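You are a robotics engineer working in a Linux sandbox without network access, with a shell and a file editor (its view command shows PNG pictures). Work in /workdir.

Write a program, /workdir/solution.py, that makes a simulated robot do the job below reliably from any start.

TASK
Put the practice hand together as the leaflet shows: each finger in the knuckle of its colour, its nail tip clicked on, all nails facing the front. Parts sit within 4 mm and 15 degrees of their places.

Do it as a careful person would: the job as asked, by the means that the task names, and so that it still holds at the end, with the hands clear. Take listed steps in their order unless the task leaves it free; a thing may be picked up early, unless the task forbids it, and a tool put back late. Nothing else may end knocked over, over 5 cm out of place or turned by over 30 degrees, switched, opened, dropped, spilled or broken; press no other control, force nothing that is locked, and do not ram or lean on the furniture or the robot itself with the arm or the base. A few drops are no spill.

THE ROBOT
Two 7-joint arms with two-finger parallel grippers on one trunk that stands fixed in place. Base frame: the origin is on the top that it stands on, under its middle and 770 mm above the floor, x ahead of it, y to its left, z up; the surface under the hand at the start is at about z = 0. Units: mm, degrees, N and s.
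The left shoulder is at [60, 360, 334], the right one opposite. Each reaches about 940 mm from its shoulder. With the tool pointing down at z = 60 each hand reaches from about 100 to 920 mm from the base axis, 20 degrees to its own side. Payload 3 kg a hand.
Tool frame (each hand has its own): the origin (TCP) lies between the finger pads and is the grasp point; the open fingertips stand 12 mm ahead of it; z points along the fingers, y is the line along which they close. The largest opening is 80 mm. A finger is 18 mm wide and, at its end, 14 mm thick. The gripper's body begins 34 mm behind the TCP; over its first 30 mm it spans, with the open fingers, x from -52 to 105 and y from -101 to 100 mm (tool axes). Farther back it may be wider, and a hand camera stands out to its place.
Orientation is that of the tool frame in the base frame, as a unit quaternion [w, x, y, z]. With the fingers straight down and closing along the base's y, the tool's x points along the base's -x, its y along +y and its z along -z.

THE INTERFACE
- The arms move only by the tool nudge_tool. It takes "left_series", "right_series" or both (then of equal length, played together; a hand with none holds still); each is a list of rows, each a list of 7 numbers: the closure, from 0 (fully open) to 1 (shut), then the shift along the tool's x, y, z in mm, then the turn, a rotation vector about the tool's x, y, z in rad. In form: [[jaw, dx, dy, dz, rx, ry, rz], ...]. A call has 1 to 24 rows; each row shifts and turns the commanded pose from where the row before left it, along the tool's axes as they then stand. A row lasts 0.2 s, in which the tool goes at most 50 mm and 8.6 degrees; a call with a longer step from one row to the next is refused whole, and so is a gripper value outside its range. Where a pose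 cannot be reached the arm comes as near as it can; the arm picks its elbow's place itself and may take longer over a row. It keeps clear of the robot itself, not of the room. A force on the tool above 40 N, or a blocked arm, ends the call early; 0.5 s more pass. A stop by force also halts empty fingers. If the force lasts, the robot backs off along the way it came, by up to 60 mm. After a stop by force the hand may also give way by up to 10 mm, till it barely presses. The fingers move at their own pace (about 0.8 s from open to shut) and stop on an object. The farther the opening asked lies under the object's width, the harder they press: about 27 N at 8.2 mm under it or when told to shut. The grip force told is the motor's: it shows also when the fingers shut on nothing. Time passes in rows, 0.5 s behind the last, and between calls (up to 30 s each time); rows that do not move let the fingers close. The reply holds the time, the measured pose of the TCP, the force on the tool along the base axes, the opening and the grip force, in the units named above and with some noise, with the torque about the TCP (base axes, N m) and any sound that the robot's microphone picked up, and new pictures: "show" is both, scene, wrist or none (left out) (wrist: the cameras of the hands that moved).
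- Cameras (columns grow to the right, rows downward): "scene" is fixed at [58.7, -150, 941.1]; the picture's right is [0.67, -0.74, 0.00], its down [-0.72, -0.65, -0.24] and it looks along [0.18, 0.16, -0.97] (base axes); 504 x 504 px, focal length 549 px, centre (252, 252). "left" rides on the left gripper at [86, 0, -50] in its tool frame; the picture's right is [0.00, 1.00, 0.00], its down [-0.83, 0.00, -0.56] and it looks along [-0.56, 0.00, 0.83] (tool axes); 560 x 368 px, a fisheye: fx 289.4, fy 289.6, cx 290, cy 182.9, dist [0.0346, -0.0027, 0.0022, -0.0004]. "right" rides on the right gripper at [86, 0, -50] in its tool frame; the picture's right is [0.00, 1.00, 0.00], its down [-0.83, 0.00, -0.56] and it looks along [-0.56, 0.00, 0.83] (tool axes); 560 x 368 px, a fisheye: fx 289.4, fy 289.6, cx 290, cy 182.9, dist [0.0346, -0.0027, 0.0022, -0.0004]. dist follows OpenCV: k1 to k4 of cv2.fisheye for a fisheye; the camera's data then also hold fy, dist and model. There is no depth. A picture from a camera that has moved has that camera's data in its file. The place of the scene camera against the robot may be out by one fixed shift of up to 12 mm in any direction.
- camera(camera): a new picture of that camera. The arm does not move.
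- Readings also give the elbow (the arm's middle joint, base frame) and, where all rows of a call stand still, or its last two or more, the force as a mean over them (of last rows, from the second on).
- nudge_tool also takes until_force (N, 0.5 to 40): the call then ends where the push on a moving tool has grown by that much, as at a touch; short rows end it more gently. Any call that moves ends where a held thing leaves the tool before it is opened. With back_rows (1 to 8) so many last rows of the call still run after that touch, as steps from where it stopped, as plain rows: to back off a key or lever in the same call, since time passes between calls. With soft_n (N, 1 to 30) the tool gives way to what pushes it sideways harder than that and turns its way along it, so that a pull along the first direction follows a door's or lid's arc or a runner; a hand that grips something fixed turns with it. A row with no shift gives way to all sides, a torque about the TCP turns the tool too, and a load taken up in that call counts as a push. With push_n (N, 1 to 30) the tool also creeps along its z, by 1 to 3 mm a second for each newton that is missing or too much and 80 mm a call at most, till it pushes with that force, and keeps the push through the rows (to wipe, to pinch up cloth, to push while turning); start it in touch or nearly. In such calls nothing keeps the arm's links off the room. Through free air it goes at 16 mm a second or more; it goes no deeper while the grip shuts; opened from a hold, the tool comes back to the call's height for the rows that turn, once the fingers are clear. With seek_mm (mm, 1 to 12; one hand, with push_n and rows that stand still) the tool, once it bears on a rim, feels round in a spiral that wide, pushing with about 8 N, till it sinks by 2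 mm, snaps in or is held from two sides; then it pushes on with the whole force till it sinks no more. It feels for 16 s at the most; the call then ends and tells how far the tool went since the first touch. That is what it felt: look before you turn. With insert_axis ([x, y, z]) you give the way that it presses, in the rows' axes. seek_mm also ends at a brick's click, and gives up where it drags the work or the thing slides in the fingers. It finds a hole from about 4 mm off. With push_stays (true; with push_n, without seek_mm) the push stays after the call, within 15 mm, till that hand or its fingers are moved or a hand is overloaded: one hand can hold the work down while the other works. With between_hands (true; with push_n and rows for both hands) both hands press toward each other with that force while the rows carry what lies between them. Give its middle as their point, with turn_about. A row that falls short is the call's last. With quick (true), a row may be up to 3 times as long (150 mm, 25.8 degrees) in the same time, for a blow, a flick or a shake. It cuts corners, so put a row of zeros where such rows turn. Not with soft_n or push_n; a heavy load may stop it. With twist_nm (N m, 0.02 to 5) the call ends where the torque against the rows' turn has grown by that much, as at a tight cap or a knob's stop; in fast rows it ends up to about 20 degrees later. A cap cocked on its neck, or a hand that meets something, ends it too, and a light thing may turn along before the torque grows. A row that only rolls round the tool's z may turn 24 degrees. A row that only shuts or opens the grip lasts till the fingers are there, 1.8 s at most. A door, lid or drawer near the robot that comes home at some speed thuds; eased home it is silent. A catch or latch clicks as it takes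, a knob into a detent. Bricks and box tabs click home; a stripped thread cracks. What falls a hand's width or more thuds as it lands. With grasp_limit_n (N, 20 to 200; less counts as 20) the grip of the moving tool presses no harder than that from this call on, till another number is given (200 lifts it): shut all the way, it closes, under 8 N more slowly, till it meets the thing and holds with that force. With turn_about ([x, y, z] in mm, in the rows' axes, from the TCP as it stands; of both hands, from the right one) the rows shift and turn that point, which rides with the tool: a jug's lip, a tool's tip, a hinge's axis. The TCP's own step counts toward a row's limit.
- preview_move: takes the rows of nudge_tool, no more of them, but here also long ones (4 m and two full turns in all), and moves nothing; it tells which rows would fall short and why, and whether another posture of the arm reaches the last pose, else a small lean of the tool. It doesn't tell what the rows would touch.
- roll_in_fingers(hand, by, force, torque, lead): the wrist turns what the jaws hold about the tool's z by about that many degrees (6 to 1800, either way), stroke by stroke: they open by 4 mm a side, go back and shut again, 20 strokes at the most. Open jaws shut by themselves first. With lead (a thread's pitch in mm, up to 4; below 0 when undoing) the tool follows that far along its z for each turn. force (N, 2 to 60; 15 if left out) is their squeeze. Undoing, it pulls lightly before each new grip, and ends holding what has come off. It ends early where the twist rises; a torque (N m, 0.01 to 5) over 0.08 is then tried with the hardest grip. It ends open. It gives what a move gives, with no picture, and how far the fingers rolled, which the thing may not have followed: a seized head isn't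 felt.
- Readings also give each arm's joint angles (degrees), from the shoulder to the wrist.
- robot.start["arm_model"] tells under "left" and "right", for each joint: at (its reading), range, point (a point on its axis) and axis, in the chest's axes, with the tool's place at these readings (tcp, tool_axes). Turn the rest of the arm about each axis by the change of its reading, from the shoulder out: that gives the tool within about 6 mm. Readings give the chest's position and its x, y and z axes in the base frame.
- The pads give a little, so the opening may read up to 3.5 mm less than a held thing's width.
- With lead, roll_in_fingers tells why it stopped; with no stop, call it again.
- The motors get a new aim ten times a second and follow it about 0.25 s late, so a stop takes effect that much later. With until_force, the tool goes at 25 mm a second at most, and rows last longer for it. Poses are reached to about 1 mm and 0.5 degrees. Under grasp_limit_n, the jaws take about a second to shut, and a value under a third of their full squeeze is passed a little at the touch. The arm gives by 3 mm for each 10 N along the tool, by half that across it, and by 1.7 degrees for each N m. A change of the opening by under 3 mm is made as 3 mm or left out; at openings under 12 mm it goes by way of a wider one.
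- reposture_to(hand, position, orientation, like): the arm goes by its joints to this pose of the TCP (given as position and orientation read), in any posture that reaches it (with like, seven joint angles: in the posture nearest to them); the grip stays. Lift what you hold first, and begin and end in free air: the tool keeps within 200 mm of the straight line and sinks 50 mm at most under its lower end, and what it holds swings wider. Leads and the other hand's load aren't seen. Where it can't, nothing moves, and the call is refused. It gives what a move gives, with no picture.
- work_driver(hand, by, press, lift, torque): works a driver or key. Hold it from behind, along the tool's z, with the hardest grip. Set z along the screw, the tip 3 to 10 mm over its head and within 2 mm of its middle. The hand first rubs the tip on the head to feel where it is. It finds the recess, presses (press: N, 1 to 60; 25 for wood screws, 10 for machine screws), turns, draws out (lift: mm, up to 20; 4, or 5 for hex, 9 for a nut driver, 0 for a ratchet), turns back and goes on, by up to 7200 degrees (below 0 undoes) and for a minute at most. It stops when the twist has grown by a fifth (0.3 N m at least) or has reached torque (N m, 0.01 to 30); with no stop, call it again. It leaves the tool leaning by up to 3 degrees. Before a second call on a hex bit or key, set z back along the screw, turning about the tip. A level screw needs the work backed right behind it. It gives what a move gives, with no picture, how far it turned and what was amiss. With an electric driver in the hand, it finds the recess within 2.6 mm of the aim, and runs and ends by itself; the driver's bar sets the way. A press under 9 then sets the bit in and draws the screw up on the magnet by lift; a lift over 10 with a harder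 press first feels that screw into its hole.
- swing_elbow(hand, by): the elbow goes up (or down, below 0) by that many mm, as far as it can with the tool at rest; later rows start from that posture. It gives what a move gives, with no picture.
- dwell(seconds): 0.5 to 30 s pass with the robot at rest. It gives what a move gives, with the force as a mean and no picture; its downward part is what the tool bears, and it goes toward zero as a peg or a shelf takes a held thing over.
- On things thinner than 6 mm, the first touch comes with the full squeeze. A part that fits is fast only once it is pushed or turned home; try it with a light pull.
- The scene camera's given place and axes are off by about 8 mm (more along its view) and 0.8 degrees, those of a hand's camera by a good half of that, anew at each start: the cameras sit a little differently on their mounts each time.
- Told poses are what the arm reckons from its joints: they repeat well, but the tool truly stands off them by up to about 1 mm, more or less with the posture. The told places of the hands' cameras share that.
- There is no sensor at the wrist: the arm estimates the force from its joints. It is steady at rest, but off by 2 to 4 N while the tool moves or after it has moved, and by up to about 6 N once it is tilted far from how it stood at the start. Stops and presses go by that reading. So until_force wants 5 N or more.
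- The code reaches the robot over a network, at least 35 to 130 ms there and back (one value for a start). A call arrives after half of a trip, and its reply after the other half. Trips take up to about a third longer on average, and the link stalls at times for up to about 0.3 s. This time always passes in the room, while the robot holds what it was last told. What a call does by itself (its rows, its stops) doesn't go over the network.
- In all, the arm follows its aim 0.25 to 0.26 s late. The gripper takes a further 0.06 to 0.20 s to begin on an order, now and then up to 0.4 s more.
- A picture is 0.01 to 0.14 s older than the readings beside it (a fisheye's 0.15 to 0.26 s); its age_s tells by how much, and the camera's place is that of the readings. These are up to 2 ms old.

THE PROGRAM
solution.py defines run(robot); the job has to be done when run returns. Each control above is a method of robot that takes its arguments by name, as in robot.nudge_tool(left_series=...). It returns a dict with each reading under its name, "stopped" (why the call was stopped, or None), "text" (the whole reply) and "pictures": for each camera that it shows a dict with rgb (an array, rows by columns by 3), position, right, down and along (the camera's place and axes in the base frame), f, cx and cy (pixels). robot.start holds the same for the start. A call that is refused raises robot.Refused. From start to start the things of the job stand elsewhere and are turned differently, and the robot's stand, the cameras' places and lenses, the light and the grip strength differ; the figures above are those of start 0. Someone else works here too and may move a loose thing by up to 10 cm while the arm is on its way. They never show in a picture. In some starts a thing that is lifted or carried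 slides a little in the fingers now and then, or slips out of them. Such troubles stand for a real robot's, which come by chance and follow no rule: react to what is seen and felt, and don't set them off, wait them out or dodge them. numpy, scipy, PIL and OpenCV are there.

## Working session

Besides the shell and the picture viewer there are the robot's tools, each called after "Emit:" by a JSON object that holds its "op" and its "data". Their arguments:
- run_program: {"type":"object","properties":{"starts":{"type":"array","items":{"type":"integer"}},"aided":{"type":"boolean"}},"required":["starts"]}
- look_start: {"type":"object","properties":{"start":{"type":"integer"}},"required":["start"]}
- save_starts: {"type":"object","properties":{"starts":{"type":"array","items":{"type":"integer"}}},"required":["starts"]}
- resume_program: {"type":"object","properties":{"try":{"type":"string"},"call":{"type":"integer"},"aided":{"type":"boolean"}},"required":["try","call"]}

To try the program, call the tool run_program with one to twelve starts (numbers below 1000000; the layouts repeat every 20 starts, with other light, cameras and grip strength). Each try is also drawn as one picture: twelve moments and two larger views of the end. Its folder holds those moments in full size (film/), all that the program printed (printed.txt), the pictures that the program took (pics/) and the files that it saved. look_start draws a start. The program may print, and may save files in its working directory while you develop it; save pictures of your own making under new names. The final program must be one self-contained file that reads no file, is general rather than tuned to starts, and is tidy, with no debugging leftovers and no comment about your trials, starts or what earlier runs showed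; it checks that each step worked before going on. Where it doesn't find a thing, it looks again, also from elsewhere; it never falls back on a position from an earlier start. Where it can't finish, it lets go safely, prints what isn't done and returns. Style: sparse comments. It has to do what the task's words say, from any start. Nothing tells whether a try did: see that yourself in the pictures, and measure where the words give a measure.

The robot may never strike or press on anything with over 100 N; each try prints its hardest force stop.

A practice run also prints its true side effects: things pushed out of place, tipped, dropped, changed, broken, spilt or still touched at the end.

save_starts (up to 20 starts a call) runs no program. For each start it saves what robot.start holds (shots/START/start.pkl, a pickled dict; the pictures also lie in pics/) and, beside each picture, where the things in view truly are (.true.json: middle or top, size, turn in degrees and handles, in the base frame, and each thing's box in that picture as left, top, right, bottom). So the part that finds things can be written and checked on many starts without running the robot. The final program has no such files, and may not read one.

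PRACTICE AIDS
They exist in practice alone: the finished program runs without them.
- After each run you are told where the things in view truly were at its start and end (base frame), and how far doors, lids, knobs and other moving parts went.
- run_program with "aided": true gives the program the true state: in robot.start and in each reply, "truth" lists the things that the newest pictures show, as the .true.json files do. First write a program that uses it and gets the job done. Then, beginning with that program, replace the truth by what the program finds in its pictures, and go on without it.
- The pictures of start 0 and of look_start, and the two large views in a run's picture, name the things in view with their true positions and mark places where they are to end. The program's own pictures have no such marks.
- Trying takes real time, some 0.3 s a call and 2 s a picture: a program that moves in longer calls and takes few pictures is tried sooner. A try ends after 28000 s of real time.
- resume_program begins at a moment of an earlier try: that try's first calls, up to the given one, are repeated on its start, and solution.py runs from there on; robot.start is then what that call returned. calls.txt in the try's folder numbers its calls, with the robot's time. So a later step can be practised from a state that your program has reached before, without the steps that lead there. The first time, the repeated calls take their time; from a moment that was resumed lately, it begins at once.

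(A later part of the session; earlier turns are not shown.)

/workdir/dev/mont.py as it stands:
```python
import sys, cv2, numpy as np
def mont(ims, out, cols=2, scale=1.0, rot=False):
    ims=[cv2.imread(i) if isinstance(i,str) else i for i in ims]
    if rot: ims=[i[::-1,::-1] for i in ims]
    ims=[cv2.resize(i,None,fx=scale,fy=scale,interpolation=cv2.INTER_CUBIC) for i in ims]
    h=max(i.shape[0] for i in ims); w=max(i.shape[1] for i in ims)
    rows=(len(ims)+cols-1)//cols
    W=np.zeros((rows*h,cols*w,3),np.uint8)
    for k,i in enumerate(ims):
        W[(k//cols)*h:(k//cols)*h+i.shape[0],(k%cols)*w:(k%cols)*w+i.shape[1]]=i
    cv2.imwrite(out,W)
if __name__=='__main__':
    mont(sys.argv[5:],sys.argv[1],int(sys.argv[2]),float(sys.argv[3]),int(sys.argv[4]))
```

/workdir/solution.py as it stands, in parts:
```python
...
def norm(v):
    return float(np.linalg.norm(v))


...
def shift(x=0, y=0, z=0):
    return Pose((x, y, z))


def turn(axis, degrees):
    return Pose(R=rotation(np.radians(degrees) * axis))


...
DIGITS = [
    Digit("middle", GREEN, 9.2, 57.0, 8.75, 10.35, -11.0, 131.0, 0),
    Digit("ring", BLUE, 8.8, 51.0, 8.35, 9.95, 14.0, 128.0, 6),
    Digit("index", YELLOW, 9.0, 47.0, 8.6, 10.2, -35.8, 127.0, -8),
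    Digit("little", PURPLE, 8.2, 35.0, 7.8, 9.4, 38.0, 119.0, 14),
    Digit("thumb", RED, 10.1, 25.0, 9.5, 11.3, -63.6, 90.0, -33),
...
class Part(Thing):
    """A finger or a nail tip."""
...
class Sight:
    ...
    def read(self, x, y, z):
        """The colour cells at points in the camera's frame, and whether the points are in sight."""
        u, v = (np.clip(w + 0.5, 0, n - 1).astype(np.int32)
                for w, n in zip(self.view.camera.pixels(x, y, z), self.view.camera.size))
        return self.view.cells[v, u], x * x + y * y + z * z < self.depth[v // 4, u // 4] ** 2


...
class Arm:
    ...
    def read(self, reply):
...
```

Emit:
{"op": "run_program", "data": {"starts": [196,197,198,199,200,201,202,203,204,205,206,207]}}

```text
start 196: the program ran to its end; ended at 709 s after 485 calls; force stops 0; side effects: none; picture: runs/070_start196/film.png
truly, at the start (base frame, mm): practice hand middle [300.0, -34.0, 66.0], turned -78.0 degrees; practice thumb middle [331.0, 261.0, 29.0], turned -90.0 degrees; practice index finger middle [308.0, 153.0, 40.0], turned -122.0 degrees; practice middle finger middle [262.0, 248.0, 45.0], turned -94.0 degrees; practice ring finger middle [320.0, 207.0, 42.0], turned -77.0 degrees; practice little finger middle [250.0, 193.0, 34.0], turned -112.0 degrees; red nail tip middle [238.0, -201.0, 31.0], turned -103.0 degrees; yellow nail tip middle [302.0, -240.0, 20.0], turned 98.0 degrees; green nail tip middle [241.0, -285.0, 21.0], turned -98.0 degrees; blue nail tip middle [302.0, -172.0, 31.0], turned -96.0 degrees; purple nail tip middle [306.0, -282.0, 31.0], turned -74.0 degrees; practice hand leaflet middle [579.0, -136.0, 133.0], turned -72.0 degrees; nail tip board middle [274.0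, -228.0, 9.0], turned -88.0 degrees; finger block middle [290.0, 213.0, 10.0], turned -102.0 degrees; hair roller middle [350.0, -754.0, 133.0], turned -180.0 degrees
truly, at the end (base frame, mm): practice hand middle [300.0, -34.0, 66.0], turned -78.0 degrees; practice thumb middle [286.0, 35.0, 98.0], turned -78.0 degrees; practice index finger middle [292.0, 4.0, 147.0], turned -76.0 degrees; practice middle finger middle [298.0, -23.0, 156.0], turned -79.0 degrees; practice ring finger middle [304.0, -50.0, 150.0], turned -79.0 degrees; practice little finger middle [309.0, -75.0, 133.0], turned -79.0 degrees; red nail tip middle [281.0, 54.0, 125.0], turned -76.0 degrees; yellow nail tip middle [290.0, 9.0, 192.0], turned -76.0 degrees; green nail tip middle [298.0, -23.0, 206.0], turned -76.0 degrees; blue nail tip middle [304.0, -54.0, 197.0], turned -78.0 degrees; purple nail tip middle [310.0, -84.0, 170.0], turned -79.0 degrees
the practice hand is complete

start 197: the program ran to its end; ended at 909 s after 562 calls; force stops 0; side effects: none; picture: runs/070_start197/film.png
truly, at the start (base frame, mm): practice hand middle [277.0, 11.0, 66.0], turned -77.0 degrees; practice thumb middle [172.0, 297.0, 10.0], turned -98.0 degrees; practice index finger middle [327.0, 167.0, 40.0], turned -109.0 degrees; practice middle finger middle [260.0, 249.0, 45.0], turned -81.0 degrees; practice ring finger middle [325.0, 222.0, 42.0], turned -64.0 degrees; practice little finger middle [261.0, 193.0, 34.0], turned -99.0 degrees; red nail tip middle [223.0, -211.0, 21.0], turned 160.0 degrees; yellow nail tip middle [294.0, -235.0, 20.0], turned 110.0 degrees; green nail tip middle [239.0, -273.0, 31.0], turned -72.0 degrees; blue nail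 tip middle [310.0, -195.0, 31.0], turned -102.0 degrees; purple nail tip middle [302.0, -305.0, 31.0], turned -80.0 degrees; practice hand leaflet middle [650.0, -88.0, 133.0], turned -82.0 degrees
truly, at the end (base frame, mm): practice hand middle [277.0, 11.0, 66.0], turned -77.0 degrees; practice thumb middle [261.0, 79.0, 98.0], turned -77.0 degrees; practice index finger middle [268.0, 49.0, 147.0], turned -77.0 degrees; practice middle finger middle [274.0, 21.0, 156.0], turned -77.0 degrees; practice ring finger middle [280.0, -5.0, 150.0], turned -77.0 degrees; practice little finger middle [286.0, -29.0, 133.0], turned -77.0 degrees; red nail tip middle [255.0, 99.0, 125.0], turned -68.0 degrees; yellow nail tip middle [267.0, 54.0, 192.0], turned -79.0 degrees; green nail tip middle [274.0, 21.0, 206.0], turned -77.0 degrees; blue nail tip middle [281.0, -9.0, 197.0], turned -76.0 degrees; purple nail tip middle [288.0, -38.0, 171.0], turned -76.0 degrees
the practice hand is complete

start 198: the program ran to its end; ended at 1033 s after 594 calls; force stops 0; side effects: none; picture: runs/070_start198/film.png
truly, at the start (base frame, mm): practice hand middle [264.0, -2.0, 66.0], turned -79.0 degrees; practice thumb middle [358.0, 278.0, 29.0], turned -75.0 degrees; practice index finger middle [362.0, 168.0, 40.0], turned -107.0 degrees; practice middle finger middle [294.0, 248.0, 45.0], turned -79.0 degrees; practice ring finger middle [360.0, 223.0, 42.0], turned -62.0 degrees; practice little finger middle [296.0, 192.0, 34.0], turned -97.0 degrees; red nail tip middle [230.0, -197.0, 31.0], turned -110.0 degrees; yellow nail tip middle [292.0, -231.0, 31.0], turned -85.0 degrees; green nail tip middle [226.0, -237.0, 21.0],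 turned -101.0 degrees; blue nail tip middle [297.0, -176.0, 31.0], turned -103.0 degrees; purple nail tip middle [287.0, -286.0, 31.0], turned -81.0 degrees; practice hand leaflet middle [592.0, -79.0, 133.0], turned -96.0 degrees; finger block middle [330.0, 221.0, 10.0], turned -87.0 degrees; nail tip board middle [262.0, -228.0, 9.0], turned -95.0 degrees
truly, at the end (base frame, mm): practice hand middle [264.0, -2.0, 66.0], turned -79.0 degrees; practice thumb middle [251.0, 67.0, 98.0], turned -81.0 degrees; practice index finger middle [257.0, 37.0, 147.0], turned -78.0 degrees; practice middle finger middle [262.0, 9.0, 156.0], turned -78.0 degrees; practice ring finger middle [267.0, -17.0, 150.0], turned -78.0 degrees; practice little finger middle [272.0, -43.0, 133.0], turned -79.0 degrees; red nail tip middle [247.0, 87.0, 125.0], turned -74.0 degrees; yellow nail tip middle [255.0, 42.0, 192.0], turned -78.0 degrees; green nail tip middle [262.0, 9.0, 206.0], turned -80.0 degrees; blue nail tip middle [268.0, -21.0, 197.0], turned -78.0 degrees; purple nail tip middle [273.0, -52.0, 170.0], turned -79.0 degrees
the practice hand is complete

start 199: the program ran to its end; ended at 1151 s after 720 calls; force stops 0; side effects: none; picture: runs/070_start199/film.png
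truly, at the start (base frame, mm): practice hand middle [307.0, -30.0, 66.0], turned -108.0 degrees; practice thumb middle [200.0, 182.0, 10.0], turned 87.0 degrees; practice index finger middle [328.0, 180.0, 40.0], turned -112.0 degrees; practice middle finger middle [265.0, 265.0, 45.0], turned -84.0 degrees; practice ring finger middle [329.0, 235.0, 42.0], turned -67.0 degrees; practice little finger middle [263.0, 209.0, 34.0], turned -102.0 degrees; red nail tip middle [253.0, -200.0, 31.0], turned -106.0 degrees; yellow nail tip middle [318.0, -229.0, 31.0], turned -81.0 degrees; green nail tip middle [252.0, -256.0, 31.0], turned -69.0 degrees; blue nail tip middle [329.0, -186.0, 20.0], turned -49.0 degrees; purple nail tip middle [331.0, -268.0, 20.0], turned -78.0 degrees; practice hand leaflet middle [607.0, -130.0, 133.0], turned -100.0 degrees; nail tip board middle [288.0, -229.0, 9.0], turned -91.0 degrees
truly, at the end (base frame, mm): practice hand middle [307.0, -30.0, 66.0], turned -108.0 degrees; practice thumb middle [328.0, 37.0, 98.0], turned -108.0 degrees; practice index finger middle [318.0, 7.0, 147.0], turned -107.0 degrees; practice middle finger middle [310.0, -19.0, 156.0], turned -109.0 degrees; practice ring finger middle [302.0, -45.0, 150.0], turned -108.0 degrees; practice little finger middle [294.0, -69.0, 133.0], turned -108.0 degrees; red nail tip middle [334.0, 56.0, 125.0], turned -106.0 degrees; yellow nail tip middle [320.0, 12.0, 191.0], turned -106.0 degrees; green nail tip middle [309.0, -19.0, 206.0], turned -109.0 degrees; blue nail tip middle [300.0, -49.0, 197.0], turned -110.0 degrees; purple nail tip middle [291.0, -78.0, 170.0], turned -106.0 degrees
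the little nail tip slipped out
the practice hand is complete

start 200: the program ran to its end; ended at 770 s after 507 calls; force stops 0; side effects: none; picture: runs/070_start200/film.png
truly, at the start (base frame, mm): practice hand middle [256.0, 20.0, 66.0], turned -91.0 degrees; practice thumb middle [354.0, 272.0, 29.0], turned -91.0 degrees; practice index finger middle [329.0, 164.0, 40.0], turned -123.0 degrees; practice middle finger middle [284.0, 260.0, 45.0], turned -95.0 degrees; practice ring finger middle [341.0, 218.0, 42.0], turned -78.0 degrees; practice little finger middle [272.0, 205.0, 34.0], turned -113.0 degrees; red nail tip middle [249.0, -212.0, 31.0], turned -118.0 degrees; yellow nail tip middle [287.0, -240.0, 20.0], turned 167.0 degrees; green nail tip middle [245.0, -278.0, 21.0], turned -127.0 degrees; blue nail tip middle [318.0, -201.0, 31.0], turned -111.0 degrees; purple nail tip middle [293.0, -308.0, 31.0], turned -89.0 degrees; practice hand leaflet middle [597.0, -126.0, 133.0], turned -103.0 degrees; finger block middle [312.0, 225.0, 10.0], turned -103.0 degrees; nail tip board middle [277.0, -248.0, 9.0], turned -103.0 degrees; hair roller middle [350.0, -754.0, 133.0], turned -180.0 degrees
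truly, at the end (base frame, mm): practice hand middle [256.0, 20.0, 66.0], turned -92.0 degrees; practice thumb middle [258.0, 90.0, 98.0], turned -92.0 degrees; practice index finger middle [257.0, 59.0, 147.0], turned -91.0 degrees; practice middle finger middle [257.0, 31.0, 156.0], turned -91.0 degrees; practice ring finger middle [255.0, 4.0, 150.0], turned -91.0 degrees; practice little finger middle [255.0, -21.0, 133.0], turned -92.0 degrees; red nail tip middle [258.0, 110.0, 125.0], turned -93.0 degrees; yellow nail tip middle [256.0, 64.0, 192.0], turned -92.0 degrees; green nail tip middle [256.0, 31.0, 206.0], turned -92.0 degrees; blue nail tip middle [255.0, 0.0, 197.0], turned -91.0 degrees; purple nail tip middle [254.0, -31.0, 171.0], turned -92.0 degrees
the practice hand is complete

start 201: the program ran to its end; ended at 689 s after 466 calls; force stops 0; side effects: none; picture: runs/070_start201/film.png
truly, at the start (base frame, mm): practice hand middle [244.0, -8.0, 66.0], turned -105.0 degrees; practice thumb middle [346.0, 368.0, 10.0], turned -1.0 degrees; practice index finger middle [329.0, 174.0, 40.0], turned -112.0 degrees; practice middle finger middle [267.0, 259.0, 45.0], turned -84.0 degrees; practice ring finger middle [331.0, 229.0, 42.0], turned -67.0 degrees; practice little finger middle [265.0, 203.0, 34.0], turned -102.0 degrees; red nail tip middle [222.0, -195.0, 31.0], turned -102.0 degrees; yellow nail tip middle [288.0, -220.0, 31.0], turned -77.0 degrees; green nail tip middle [225.0, -251.0, 31.0], turned -65.0 degrees; blue nail tip middle [286.0, -165.0, 31.0], turned -95.0 degrees; purple nail tip middle [291.0, -275.0, 31.0], turned -73.0 degrees; practice hand leaflet middle [614.0, -90.0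, 133.0], turned -93.0 degrees; nail tip board middle [259.0, -221.0, 9.0], turned -87.0 degrees
truly, at the end (base frame, mm): practice hand middle [244.0, -8.0, 66.0], turned -105.0 degrees; practice thumb middle [262.0, 60.0, 98.0], turned -105.0 degrees; practice index finger middle [254.0, 29.0, 147.0], turned -103.0 degrees; practice middle finger middle [247.0, 2.0, 156.0], turned -106.0 degrees; practice ring finger middle [240.0, -24.0, 150.0], turned -107.0 degrees; practice little finger middle [233.0, -49.0, 133.0], turned -105.0 degrees; red nail tip middle [267.0, 79.0, 125.0], turned -106.0 degrees; yellow nail tip middle [255.0, 34.0, 191.0], turned -103.0 degrees; green nail tip middle [246.0, 2.0, 206.0], turned -104.0 degrees; blue nail tip middle [238.0, -28.0, 197.0], turned -106.0 degrees; purple nail tip middle [230.0, -58.0, 170.0], turned -105.0 degrees
the practice hand is complete

start 202: the program ran to its end; ended at 820 s after 514 calls; force stops 0; side effects: none; picture: runs/070_start202/film.png
truly, at the start (base frame, mm): practice hand middle [274.0, 33.0, 66.0], turned -82.0 degrees; practice thumb middle [300.0, 366.0, 10.0], turned -178.0 degrees; practice index finger middle [325.0, 171.0, 40.0], turned -110.0 degrees; practice middle finger middle [260.0, 254.0, 45.0], turned -82.0 degrees; practice ring finger middle [325.0, 226.0, 42.0], turned -65.0 degrees; practice little finger middle [260.0, 198.0, 34.0], turned -100.0 degrees; red nail tip middle [251.0, -215.0, 21.0], turned 150.0 degrees; yellow nail tip middle [324.0, -235.0, 31.0], turned -81.0 degrees; green nail tip middle [259.0, -262.0, 31.0], turned -69.0 degrees; blue nail tip middle [325.0, -180.0, 31.0], turned -99.0 degrees; purple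 nail tip middle [323.0, -290.0, 31.0], turned -77.0 degrees; practice hand leaflet middle [598.0, -145.0, 133.0], turned -107.0 degrees; finger block middle [295.0, 226.0, 10.0], turned -90.0 degrees; nail tip board middle [295.0, -234.0, 9.0], turned -91.0 degrees
truly, at the end (base frame, mm): practice hand middle [274.0, 33.0, 66.0], turned -82.0 degrees; practice thumb middle [264.0, 103.0, 98.0], turned -82.0 degrees; practice index finger middle [268.0, 72.0, 147.0], turned -82.0 degrees; practice middle finger middle [272.0, 44.0, 156.0], turned -81.0 degrees; practice ring finger middle [276.0, 18.0, 150.0], turned -82.0 degrees; practice little finger middle [280.0, -7.0, 133.0], turned -81.0 degrees; red nail tip middle [261.0, 122.0, 125.0], turned -81.0 degrees; yellow nail tip middle [267.0, 77.0, 192.0], turned -82.0 degrees; green nail tip middle [272.0, 44.0, 206.0], turned -82.0 degrees; blue nail tip middle [277.0, 14.0, 197.0], turned -82.0 degrees; purple nail tip middle [281.0, -17.0, 170.0], turned -81.0 degrees
truly, parts that move: make-up case lid turns from 0 (shut) to 100 (open) degrees: -0 at the start, -0 to -0 on the way, -0 at the end
the practice hand is complete

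start 203: the program ran to its end; ended at 893 s after 603 calls; force stops 0; side effects: none; picture: runs/070_start203/film.png
truly, at the start (base frame, mm): practice hand middle [243.0, 23.0, 66.0], turned -126.0 degrees; practice thumb middle [364.0, 286.0, 29.0], turned -96.0 degrees; practice index finger middle [329.0, 182.0, 40.0], turned -128.0 degrees; practice middle finger middle [293.0, 281.0, 45.0], turned -100.0 degrees; practice ring finger middle [346.0, 234.0, 42.0], turned -83.0 degrees; practice little finger middle [276.0, 228.0, 34.0], turned -118.0 degrees; red nail tip middle [236.0, -219.0, 31.0], turned -110.0 degrees; yellow nail tip middle [298.0, -253.0, 31.0], turned -85.0 degrees; green nail tip middle [231.0, -275.0, 31.0], turned -73.0 degrees; blue nail tip middle [280.0, -206.0, 20.0], turned -79.0 degrees; purple nail tip middle [293.0, -308.0, 31.0], turned -81.0 degrees; practice hand leaflet middle [615.0, -128.0, 133.0], turned -83.0 degrees; finger block middle [318.0, 243.0, 10.0], turned -108.0 degrees; nail tip board middle [269.0, -251.0, 9.0], turned -95.0 degrees
truly, at the end (base frame, mm): practice hand middle [243.0, 22.0, 66.0], turned -126.0 degrees; practice thumb middle [284.0, 79.0, 98.0], turned -126.0 degrees; practice index finger middle [265.0, 54.0, 147.0], turned -126.0 degrees; practice middle finger middle [249.0, 31.0, 156.0], turned -125.0 degrees; practice ring finger middle [234.0, 9.0, 150.0], turned -126.0 degrees; practice little finger middle [219.0, -11.0, 133.0], turned -126.0 degrees; red nail tip middle [296.0, 95.0, 125.0], turned -124.0 degrees; yellow nail tip middle [268.0, 58.0, 192.0], turned -125.0 degrees; green nail tip middle [249.0, 31.0, 206.0], turned -124.0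 degrees; blue nail tip middle [231.0, 6.0, 197.0], turned -124.0 degrees; purple nail tip middle [213.0, -19.0, 171.0], turned -125.0 degrees
the practice hand is complete

start 204: the program ran to its end; ended at 956 s after 596 calls; force stops 0; side effects: none; picture: runs/070_start204/film.png
truly, at the start (base frame, mm): practice hand middle [335.0, 29.0, 66.0], turned -117.0 degrees; practice thumb middle [392.0, 302.0, 10.0], turned -83.0 degrees; practice index finger middle [317.0, 182.0, 40.0], turned -103.0 degrees; practice middle finger middle [243.0, 256.0, 45.0], turned -75.0 degrees; practice ring finger middle [311.0, 236.0, 42.0], turned -58.0 degrees; practice little finger middle [250.0, 200.0, 34.0], turned -93.0 degrees; red nail tip middle [228.0, -239.0, 31.0], turned -91.0 degrees; yellow nail tip middle [298.0, -250.0, 31.0], turned -66.0 degrees; green nail tip middle [253.0, -283.0, 21.0], turned -106.0 degrees; blue nail tip middle [284.0, -197.0, 31.0], turned -84.0 degrees; purple nail tip middle [311.0, -304.0, 31.0], turned -62.0 degrees; practice hand leaflet middle [616.0, -79.0, 133.0], turned -100.0 degrees; finger block middle [281.0, 233.0, 10.0], turned -83.0 degrees
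truly, at the end (base frame, mm): practice hand middle [335.0, 29.0, 66.0], turned -117.0 degrees; practice thumb middle [367.0, 92.0, 98.0], turned -117.0 degrees; practice index finger middle [353.0, 64.0, 147.0], turned -116.0 degrees; practice middle finger middle [340.0, 39.0, 156.0], turned -118.0 degrees; practice ring finger middle [328.0, 15.0, 150.0], turned -118.0 degrees; practice little finger middle [316.0, -7.0, 133.0], turned -116.0 degrees; red nail tip middle [377.0, 109.0, 125.0], turned -115.0 degrees; yellow nail tip middle [355.0, 69.0, 192.0], turned -116.0 degrees; green nail tip middle [340.0, 40.0, 206.0], turned -121.0 degrees; blue nail tip middle [325.0, 11.0, 197.0], turned -116.0 degrees; purple nail tip middle [311.0, -15.0, 171.0], turned -116.0 degrees
the thumb finger is not as it was
the practice hand is complete

start 205: the program ran to its end; ended at 1378 s after 809 calls; force stops 0; side effects: none; picture: runs/070_start205/film.png
truly, at the start (base frame, mm): practice hand middle [315.0, -30.0, 66.0], turned 22.0 degrees; practice thumb middle [239.0, 356.0, 10.0], turned 6.0 degrees; practice index finger middle [340.0, 175.0, 40.0], turned -102.0 degrees; practice middle finger middle [263.0, 248.0, 45.0], turned -74.0 degrees; practice ring finger middle [332.0, 229.0, 42.0], turned -57.0 degrees; practice little finger middle [272.0, 192.0, 34.0], turned -92.0 degrees; red nail tip middle [230.0, -245.0, 31.0], turned -81.0 degrees; yellow nail tip middle [301.0, -244.0, 31.0], turned -56.0 degrees; green nail tip middle [252.0, -276.0, 21.0], turned -129.0 degrees; blue nail tip middle [279.0, -194.0, 31.0], turned -74.0 degrees; purple nail tip middle [308.0, -294.0, 20.0], turned 151.0 degrees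; practice hand leaflet middle [602.0, -42.0, 133.0], turned -72.0 degrees; nail tip board middle [274.0, -256.0, 9.0], turned -66.0 degrees; finger block middle [302.0, 225.0, 10.0], turned -81.0 degrees
truly, at the end (base frame, mm): practice hand middle [315.0, -30.0, 66.0], turned 22.0 degrees; practice thumb middle [250.0, -56.0, 98.0], turned 22.0 degrees; practice index finger middle [280.0, -44.0, 147.0], turned 23.0 degrees; practice middle finger middle [305.0, -34.0, 156.0], turned 26.0 degrees; practice ring finger middle [330.0, -24.0, 150.0], turned 22.0 degrees; practice little finger middle [354.0, -14.0, 133.0], turned 22.0 degrees; red nail tip middle [232.0, -64.0, 125.0], turned 20.0 degrees; yellow nail tip middle [275.0, -47.0, 192.0], turned 24.0 degrees; green nail tip middle [305.0, -34.0, 206.0], turned 26.0 degrees; blue nail tip middle [334.0, -22.0, 197.0], turned 23.0 degrees; purple nail tip middle [364.0, -10.0, 170.0], turned 19.0 degrees
the thumb finger is not as it was
the index nail tip slipped out
the practice hand is complete

start 206: the program ran to its end; ended at 740 s after 493 calls; force stops 0; side effects: none; picture: runs/070_start206/film.png
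truly, at the start (base frame, mm): practice hand middle [260.0, -4.0, 66.0], turned -175.0 degrees; practice thumb middle [379.0, 227.0, 10.0], turned -89.0 degrees; practice index finger middle [305.0, 180.0, 40.0], turned -111.0 degrees; practice middle finger middle [242.0, 264.0, 45.0], turned -83.0 degrees; practice ring finger middle [306.0, 235.0, 42.0], turned -66.0 degrees; practice little finger middle [241.0, 208.0, 34.0], turned -101.0 degrees; red nail tip middle [255.0, -217.0, 31.0], turned -105.0 degrees; yellow nail tip middle [320.0, -246.0, 31.0], turned -80.0 degrees; green nail tip middle [240.0, -265.0, 21.0], turned -31.0 degrees; blue nail tip middle [320.0, -191.0, 31.0], turned -98.0 degrees; purple nail tip middle [303.0, -296.0, 20.0], turned 19.0 degrees; practice hand leaflet middle [601.0, -86.0, 133.0], turned -108.0 degrees; finger block middle [276.0, 235.0, 10.0], turned -91.0 degrees; nail tip board middle [290.0, -246.0, 9.0], turned -90.0 degrees
truly, at the end (base frame, mm): practice hand middle [260.0, -4.0, 66.0], turned -175.0 degrees; practice thumb middle [330.0, 1.0, 98.0], turned -175.0 degrees; practice index finger middle [299.0, -1.0, 147.0], turned -175.0 degrees; practice middle finger middle [271.0, -4.0, 156.0], turned -176.0 degrees; practice ring finger middle [245.0, -6.0, 150.0], turned -177.0 degrees; practice little finger middle [219.0, -8.0, 133.0], turned -174.0 degrees; red nail tip middle [350.0, 3.0, 125.0], turned -174.0 degrees; yellow nail tip middle [305.0, -1.0, 191.0], turned -174.0 degrees; green nail tip middle [271.0, -3.0, 206.0], turned -173.0 degrees; blue nail tip middle [241.0, -6.0, 197.0], turned -174.0 degrees; purple nail tip middle [210.0, -8.0, 170.0], turned -177.0 degrees
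the practice hand is complete

start 207: the program ran to its end; ended at 1123 s after 682 calls; force stops 0; side effects: none; picture: runs/070_start207/film.png
truly, at the start (base frame, mm): practice hand middle [230.0, -21.0, 66.0], turned -105.0 degrees; practice thumb middle [170.0, 171.0, 24.0], turned 26.0 degrees; practice index finger middle [301.0, 178.0, 40.0], turned -117.0 degrees; practice middle finger middle [247.0, 268.0, 45.0], turned -89.0 degrees; practice ring finger middle [308.0, 232.0, 42.0], turned -72.0 degrees; practice little finger middle [240.0, 213.0, 34.0], turned -107.0 degrees; red nail tip middle [201.0, -216.0, 31.0], turned -100.0 degrees; yellow nail tip middle [271.0, -222.0, 20.0], turned -126.0 degrees; green nail tip middle [193.0, -254.0, 21.0], turned -102.0 degrees; blue nail tip middle [263.0, -184.0, 31.0], turned -93.0 degrees; purple nail tip middle [272.0, -294.0, 31.0], turned -71.0 degrees; practice hand leaflet middle [527.0, -162.0, 133.0], turned -79.0 degrees
truly, at the end (base frame, mm): practice hand middle [230.0, -21.0, 66.0], turned -105.0 degrees; practice thumb middle [249.0, 47.0, 98.0], turned -105.0 degrees; practice index finger middle [240.0, 16.0, 147.0], turned -106.0 degrees; practice middle finger middle [233.0, -11.0, 156.0], turned -106.0 degrees; practice ring finger middle [225.0, -36.0, 150.0], turned -105.0 degrees; practice little finger middle [219.0, -61.0, 133.0], turned -105.0 degrees; red nail tip middle [254.0, 66.0, 125.0], turned -105.0 degrees; yellow nail tip middle [241.0, 22.0, 192.0], turned -102.0 degrees; green nail tip middle [233.0, -11.0, 206.0], turned -108.0 degrees; blue nail tip middle [224.0, -40.0, 197.0], turned -104.0 degrees; purple nail tip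 middle [216.0, -70.0, 171.0], turned -104.0 degrees
the index nail tip slipped out
the practice hand is complete
```

```bash
cd /workdir/dev; cp ../solution.py final_070.py; cp -r ../src src_070; cmp ../solution.py ../runs/070_start207/solution.py && echo same; cat > t143.py <<'E'
from lib import *
T={
196:"300 -34 -78|286 35 98 -78|292 4 147 -76|298 -23 156 -79|304 -50 150 -79|309 -75 133 -79|281 54 125 -76|290 9 192 -76|298 -23 206 -76|304 -54 197 -78|310 -84 170 -79",
197:"277 11 -77|261 79 98 -77|268 49 147 -77|274 21 156 -77|280 -5 150 -77|286 -29 133 -77|255 99 125 -68|267 54 192 -79|274 21 206 -77|281 -9 197 -76|288 -38 171 -76",
198:"264 -2 -79|251 67 98 -81|257 37 147 -78|262 9 156 -78|267 -17 150 -78|272 -43 133 -79|247 87 125 -74|255 42 192 -78|262 9 206 -80|268 -21 197 -78|273 -52 170 -79",
199:"307 -30 -108|328 37 98 -108|318 7 147 -107|310 -19 156 -109|302 -45 150 -108|294 -69 133 -108|334 56 125 -106|320 12 191 -106|309 -19 206 -109|300 -49 197 -110|291 -78 170 -106",
200:"256 20 -92|258 90 98 -92|257 59 147 -91|257 31 156 -91|255 4 150 -91|255 -21 133 -92|258 110 125 -93|256 64 192 -92|256 31 206 -92|255 0 197 -91|254 -31 171 -92",
201:"244 -8 -105|262 60 98 -105|254 29 147 -103|247 2 156 -106|240 -24 150 -107|233 -49 133 -105|267 79 125 -106|255 34 191 -103|246 2 206 -104|238 -28 197 -106|230 -58 170 -105",
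202:"274 33 -82|264 103 98 -82|268 72 147 -82|272 44 156 -81|276 18 150 -82|280 -7 133 -81|261 122 125 -81|267 77 192 -82|272 44 206 -82|277 14 197 -82|281 -17 170 -81",
203:"243 22 -126|284 79 98 -126|265 54 147 -126|249 31 156 -125|234 9 150 -126|219 -11 133 -126|296 95 125 -124|268 58 192 -125|249 31 206 -124|231 6 197 -124|213 -19 171 -125",
204:"335 29 -117|367 92 98 -117|353 64 147 -116|340 39 156 -118|328 15 150 -118|316 -7 133 -116|377 109 125 -115|355 69 192 -116|340 40 206 -121|325 11 197 -116|311 -15 171 -116",
205:"315 -30 22|250 -56 98 22|280 -44 147 23|305 -34 156 26|330 -24 150 22|354 -14 133 22|232 -64 125 20|275 -47 192 24|305 -34 206 26|334 -22 197 23|364 -10 170 19",
206:"260 -4 -175|330 1 98 -175|299 -1 147 -175|271 -4 156 -176|245 -6 150 -177|219 -8 133 -174|350 3 125 -174|305 -1 191 -174|271 -3 206 -173|241 -6 197 -174|210 -8 170 -177",
207:"230 -21 -105|249 47 98 -105|240 16 147 -106|233 -11 156 -106|225 -36 150 -105|219 -61 133 -105|254 66 125 -105|241 22 192 -102|233 -11 206 -108|224 -40 197 -104|216 -70 171 -104"}
names=['thumb','index','middle','ring','little']
parts=[Part([d for d in DIGITS if d.name==n][0],t) for t in (False,True) for n in names]
for s,t in T.items():
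    r=[list(map(float,x.split())) for x in t.split('|')]; H=shift(*r[0][:2])@turn(Z,r[0][2])
    d=[]
    for p,x in zip(parts,r[1:]):
        c=p.shape.corners[:,2]; mid=(H@p.seat)((0,0,(c.max()+c.min())/2)); d.append(norm(mid-x[:3]))
    print(s,np.round(d,1),'turn',max(abs(x[3]-r[0][2]) for x in r[1:]))
E
python3 t143.py
```

```text
same
196 [1.7 0.4 0.7 0.8 0.5 3.1 1.3 1.2 1.2 1.6] turn 2.0
197 [1.1 0.6 1.1 0.8 0.6 4.  1.  1.4 1.3 1. ] turn 9.0
198 [1.4 1.2 0.6 1.2 0.3 3.6 0.6 1.1 2.1 1.7] turn 5.0
199 [1.6 1.1 0.9 0.7 0.6 3.3 1.9 1.9 1.5 1.6] turn 2.0
200 [1.3 0.6 0.9 0.7 0.7 3.3 1.9 1.2 1.5 0.5] turn 1.0
201 [1.5 0.5 0.9 0.6 0.9 3.1 2.2 1.5 1.1 1.8] turn 2.0
202 [1.9 1.  0.8 1.3 1.2 3.1 1.  1.2 2.2 1.6] turn 1.0
203 [1.4 1.1 0.8 0.8 0.7 3.3 1.6 1.2 1.5 0.6] turn 2.0
204 [1.8 0.8 0.6 0.9 1.  3.6 0.6 1.6 1.3 1.8] turn 4.0
205 [1.2 1.1 0.6 0.5 0.7 2.9 1.8 1.1 1.1 2.4] turn 4.0
206 [1.7 0.7 1.1 1.5 0.6 3.4 1.7 1.1 2.4 1.8] turn 2.0
207 [1.9 0.5 0.9 1.2 0.3 3.4 0.9 1.3 1.8 1. ] turn 3.0
```

View /workdir/runs/070_start205/film.png

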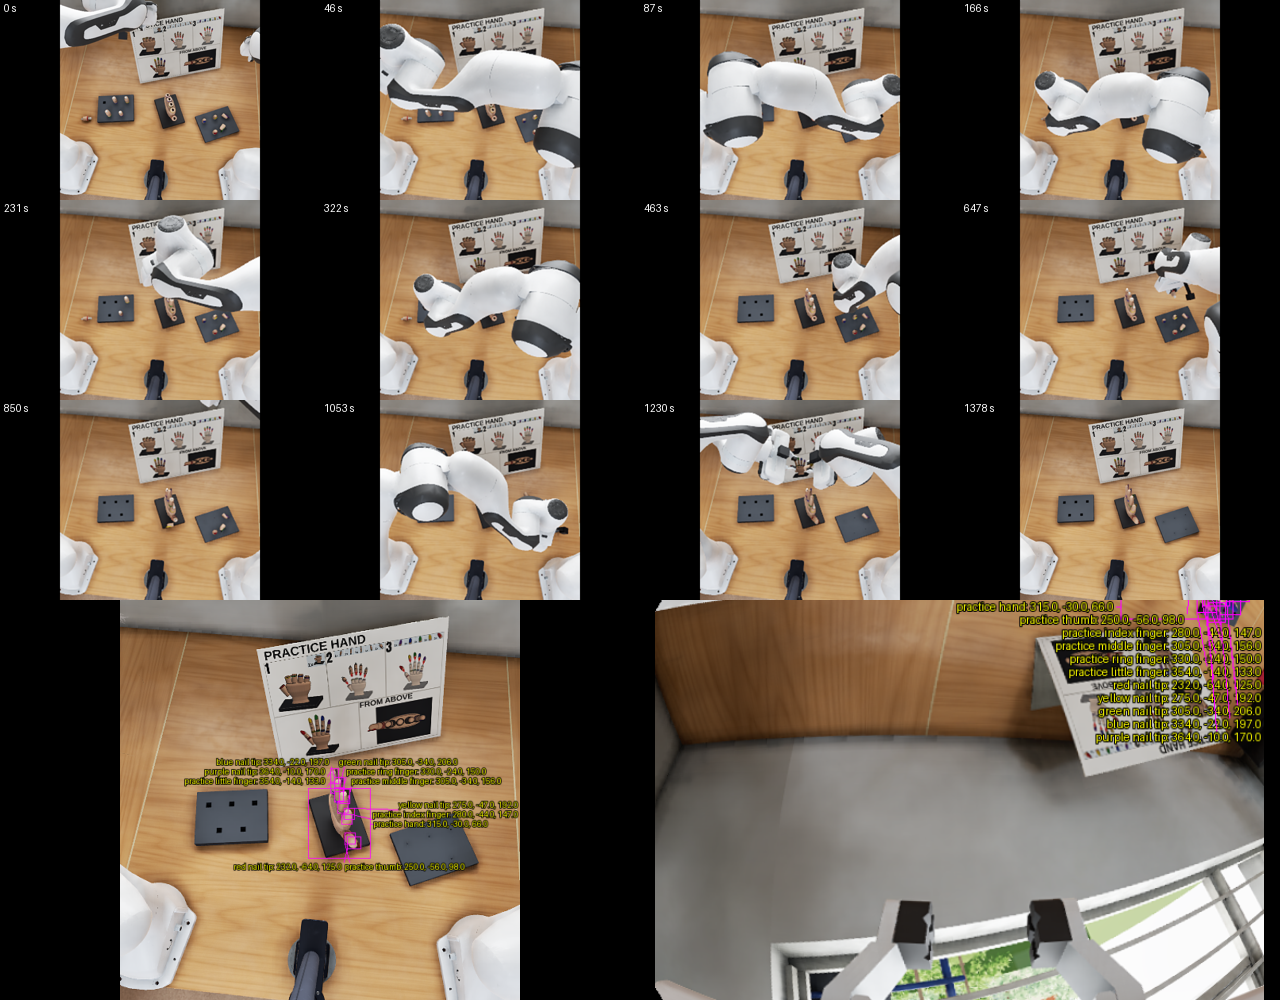

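```bash
cd /workdir/dev; sed -i 's/c=p.shape.corners\[:,2\]; mid=(H@p.seat)((0,0,(c.max()+c.min())\/2)); d.append(norm(mid-x\[:3\]))/c=p.shape.corners; mid=(H@p.seat)((c.max(0)+c.min(0))\/2); d.append(norm(mid-x[:3])); E.append((H@p.seat).inv(np.array(x[:3]))-(c.max(0)+c.min(0))\/2)/; s/^for s,t in T.items():/E=[]\nfor s,t in T.items():/' t143.py; echo 'E=np.array(E).reshape(12,10,3); print(E.mean(0).round(1)); print(E[:,5].round(1))' >> t143.py; python3 t143.py; python3 -c "import ast;ast.parse(open('/workdir/solution.py').read())"; cmp /workdir/solution.py final_070.py && echo final
```

```text
196 [1.7 0.4 0.7 0.8 0.5 3.1 1.1 1.3 1.2 1.5] turn 2.0
197 [1.1 0.6 1.1 0.8 0.6 3.9 1.  1.3 1.2 1. ] turn 9.0
198 [1.4 1.2 0.6 1.2 0.3 3.6 0.5 1.2 2.1 1.6] turn 5.0
199 [1.6 1.1 0.9 0.7 0.6 3.3 1.8 1.6 1.4 1.6] turn 2.0
200 [1.3 0.6 0.9 0.7 0.7 3.2 1.7 1.1 1.5 0.5] turn 1.0
201 [1.5 0.5 0.9 0.6 0.9 3.1 2.2 1.4 0.9 1.7] turn 2.0
202 [1.9 1.  0.8 1.3 1.2 3.1 0.8 1.1 2.3 1.6] turn 1.0
203 [1.4 1.1 0.8 0.8 0.7 3.3 1.4 1.1 1.5 0.6] turn 2.0
204 [1.8 0.8 0.6 0.9 1.  3.7 0.5 1.6 1.1 1.6] turn 4.0
205 [1.2 1.1 0.6 0.5 0.7 2.9 1.7 1.2 1.2 2.4] turn 4.0
206 [1.7 0.7 1.1 1.5 0.6 3.5 1.9 1.1 2.4 1.8] turn 2.0
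207 [1.9 0.5 0.9 1.2 0.3 3.4 0.8 1.4 1.7 0.7] turn 3.0
[[-1.2  0.1  0.7]
 [-0.2 -0.1 -0.4]
 [ 0.1  0.  -0.6]
 [-0.5 -0.  -0.5]
 [-0.1  0.  -0.2]
 [-3.2  0.1 -0.3]
 [ 0.7 -0.2 -0.8]
 [ 0.1 -0.  -1.1]
 [-1.2  0.  -0.8]
 [ 0.1 -0.2 -1.1]]
[[-3.1  0.  -0.4]
 [-3.7 -1.3  0. ]
 [-3.6  0.6 -0. ]
 [-3.2 -0.6 -0.3]
 [-3.1 -0.8 -0.4]
 [-3.1 -0.  -0.4]
 [-3.  -0.2 -0.4]
 [-3.3  0.3 -0.3]
 [-3.4  1.4 -0.2]
 [-2.8 -0.1 -0.5]
 [-3.3  1.2 -0.2]
 [-3.3  1.  -0.2]]
final
```

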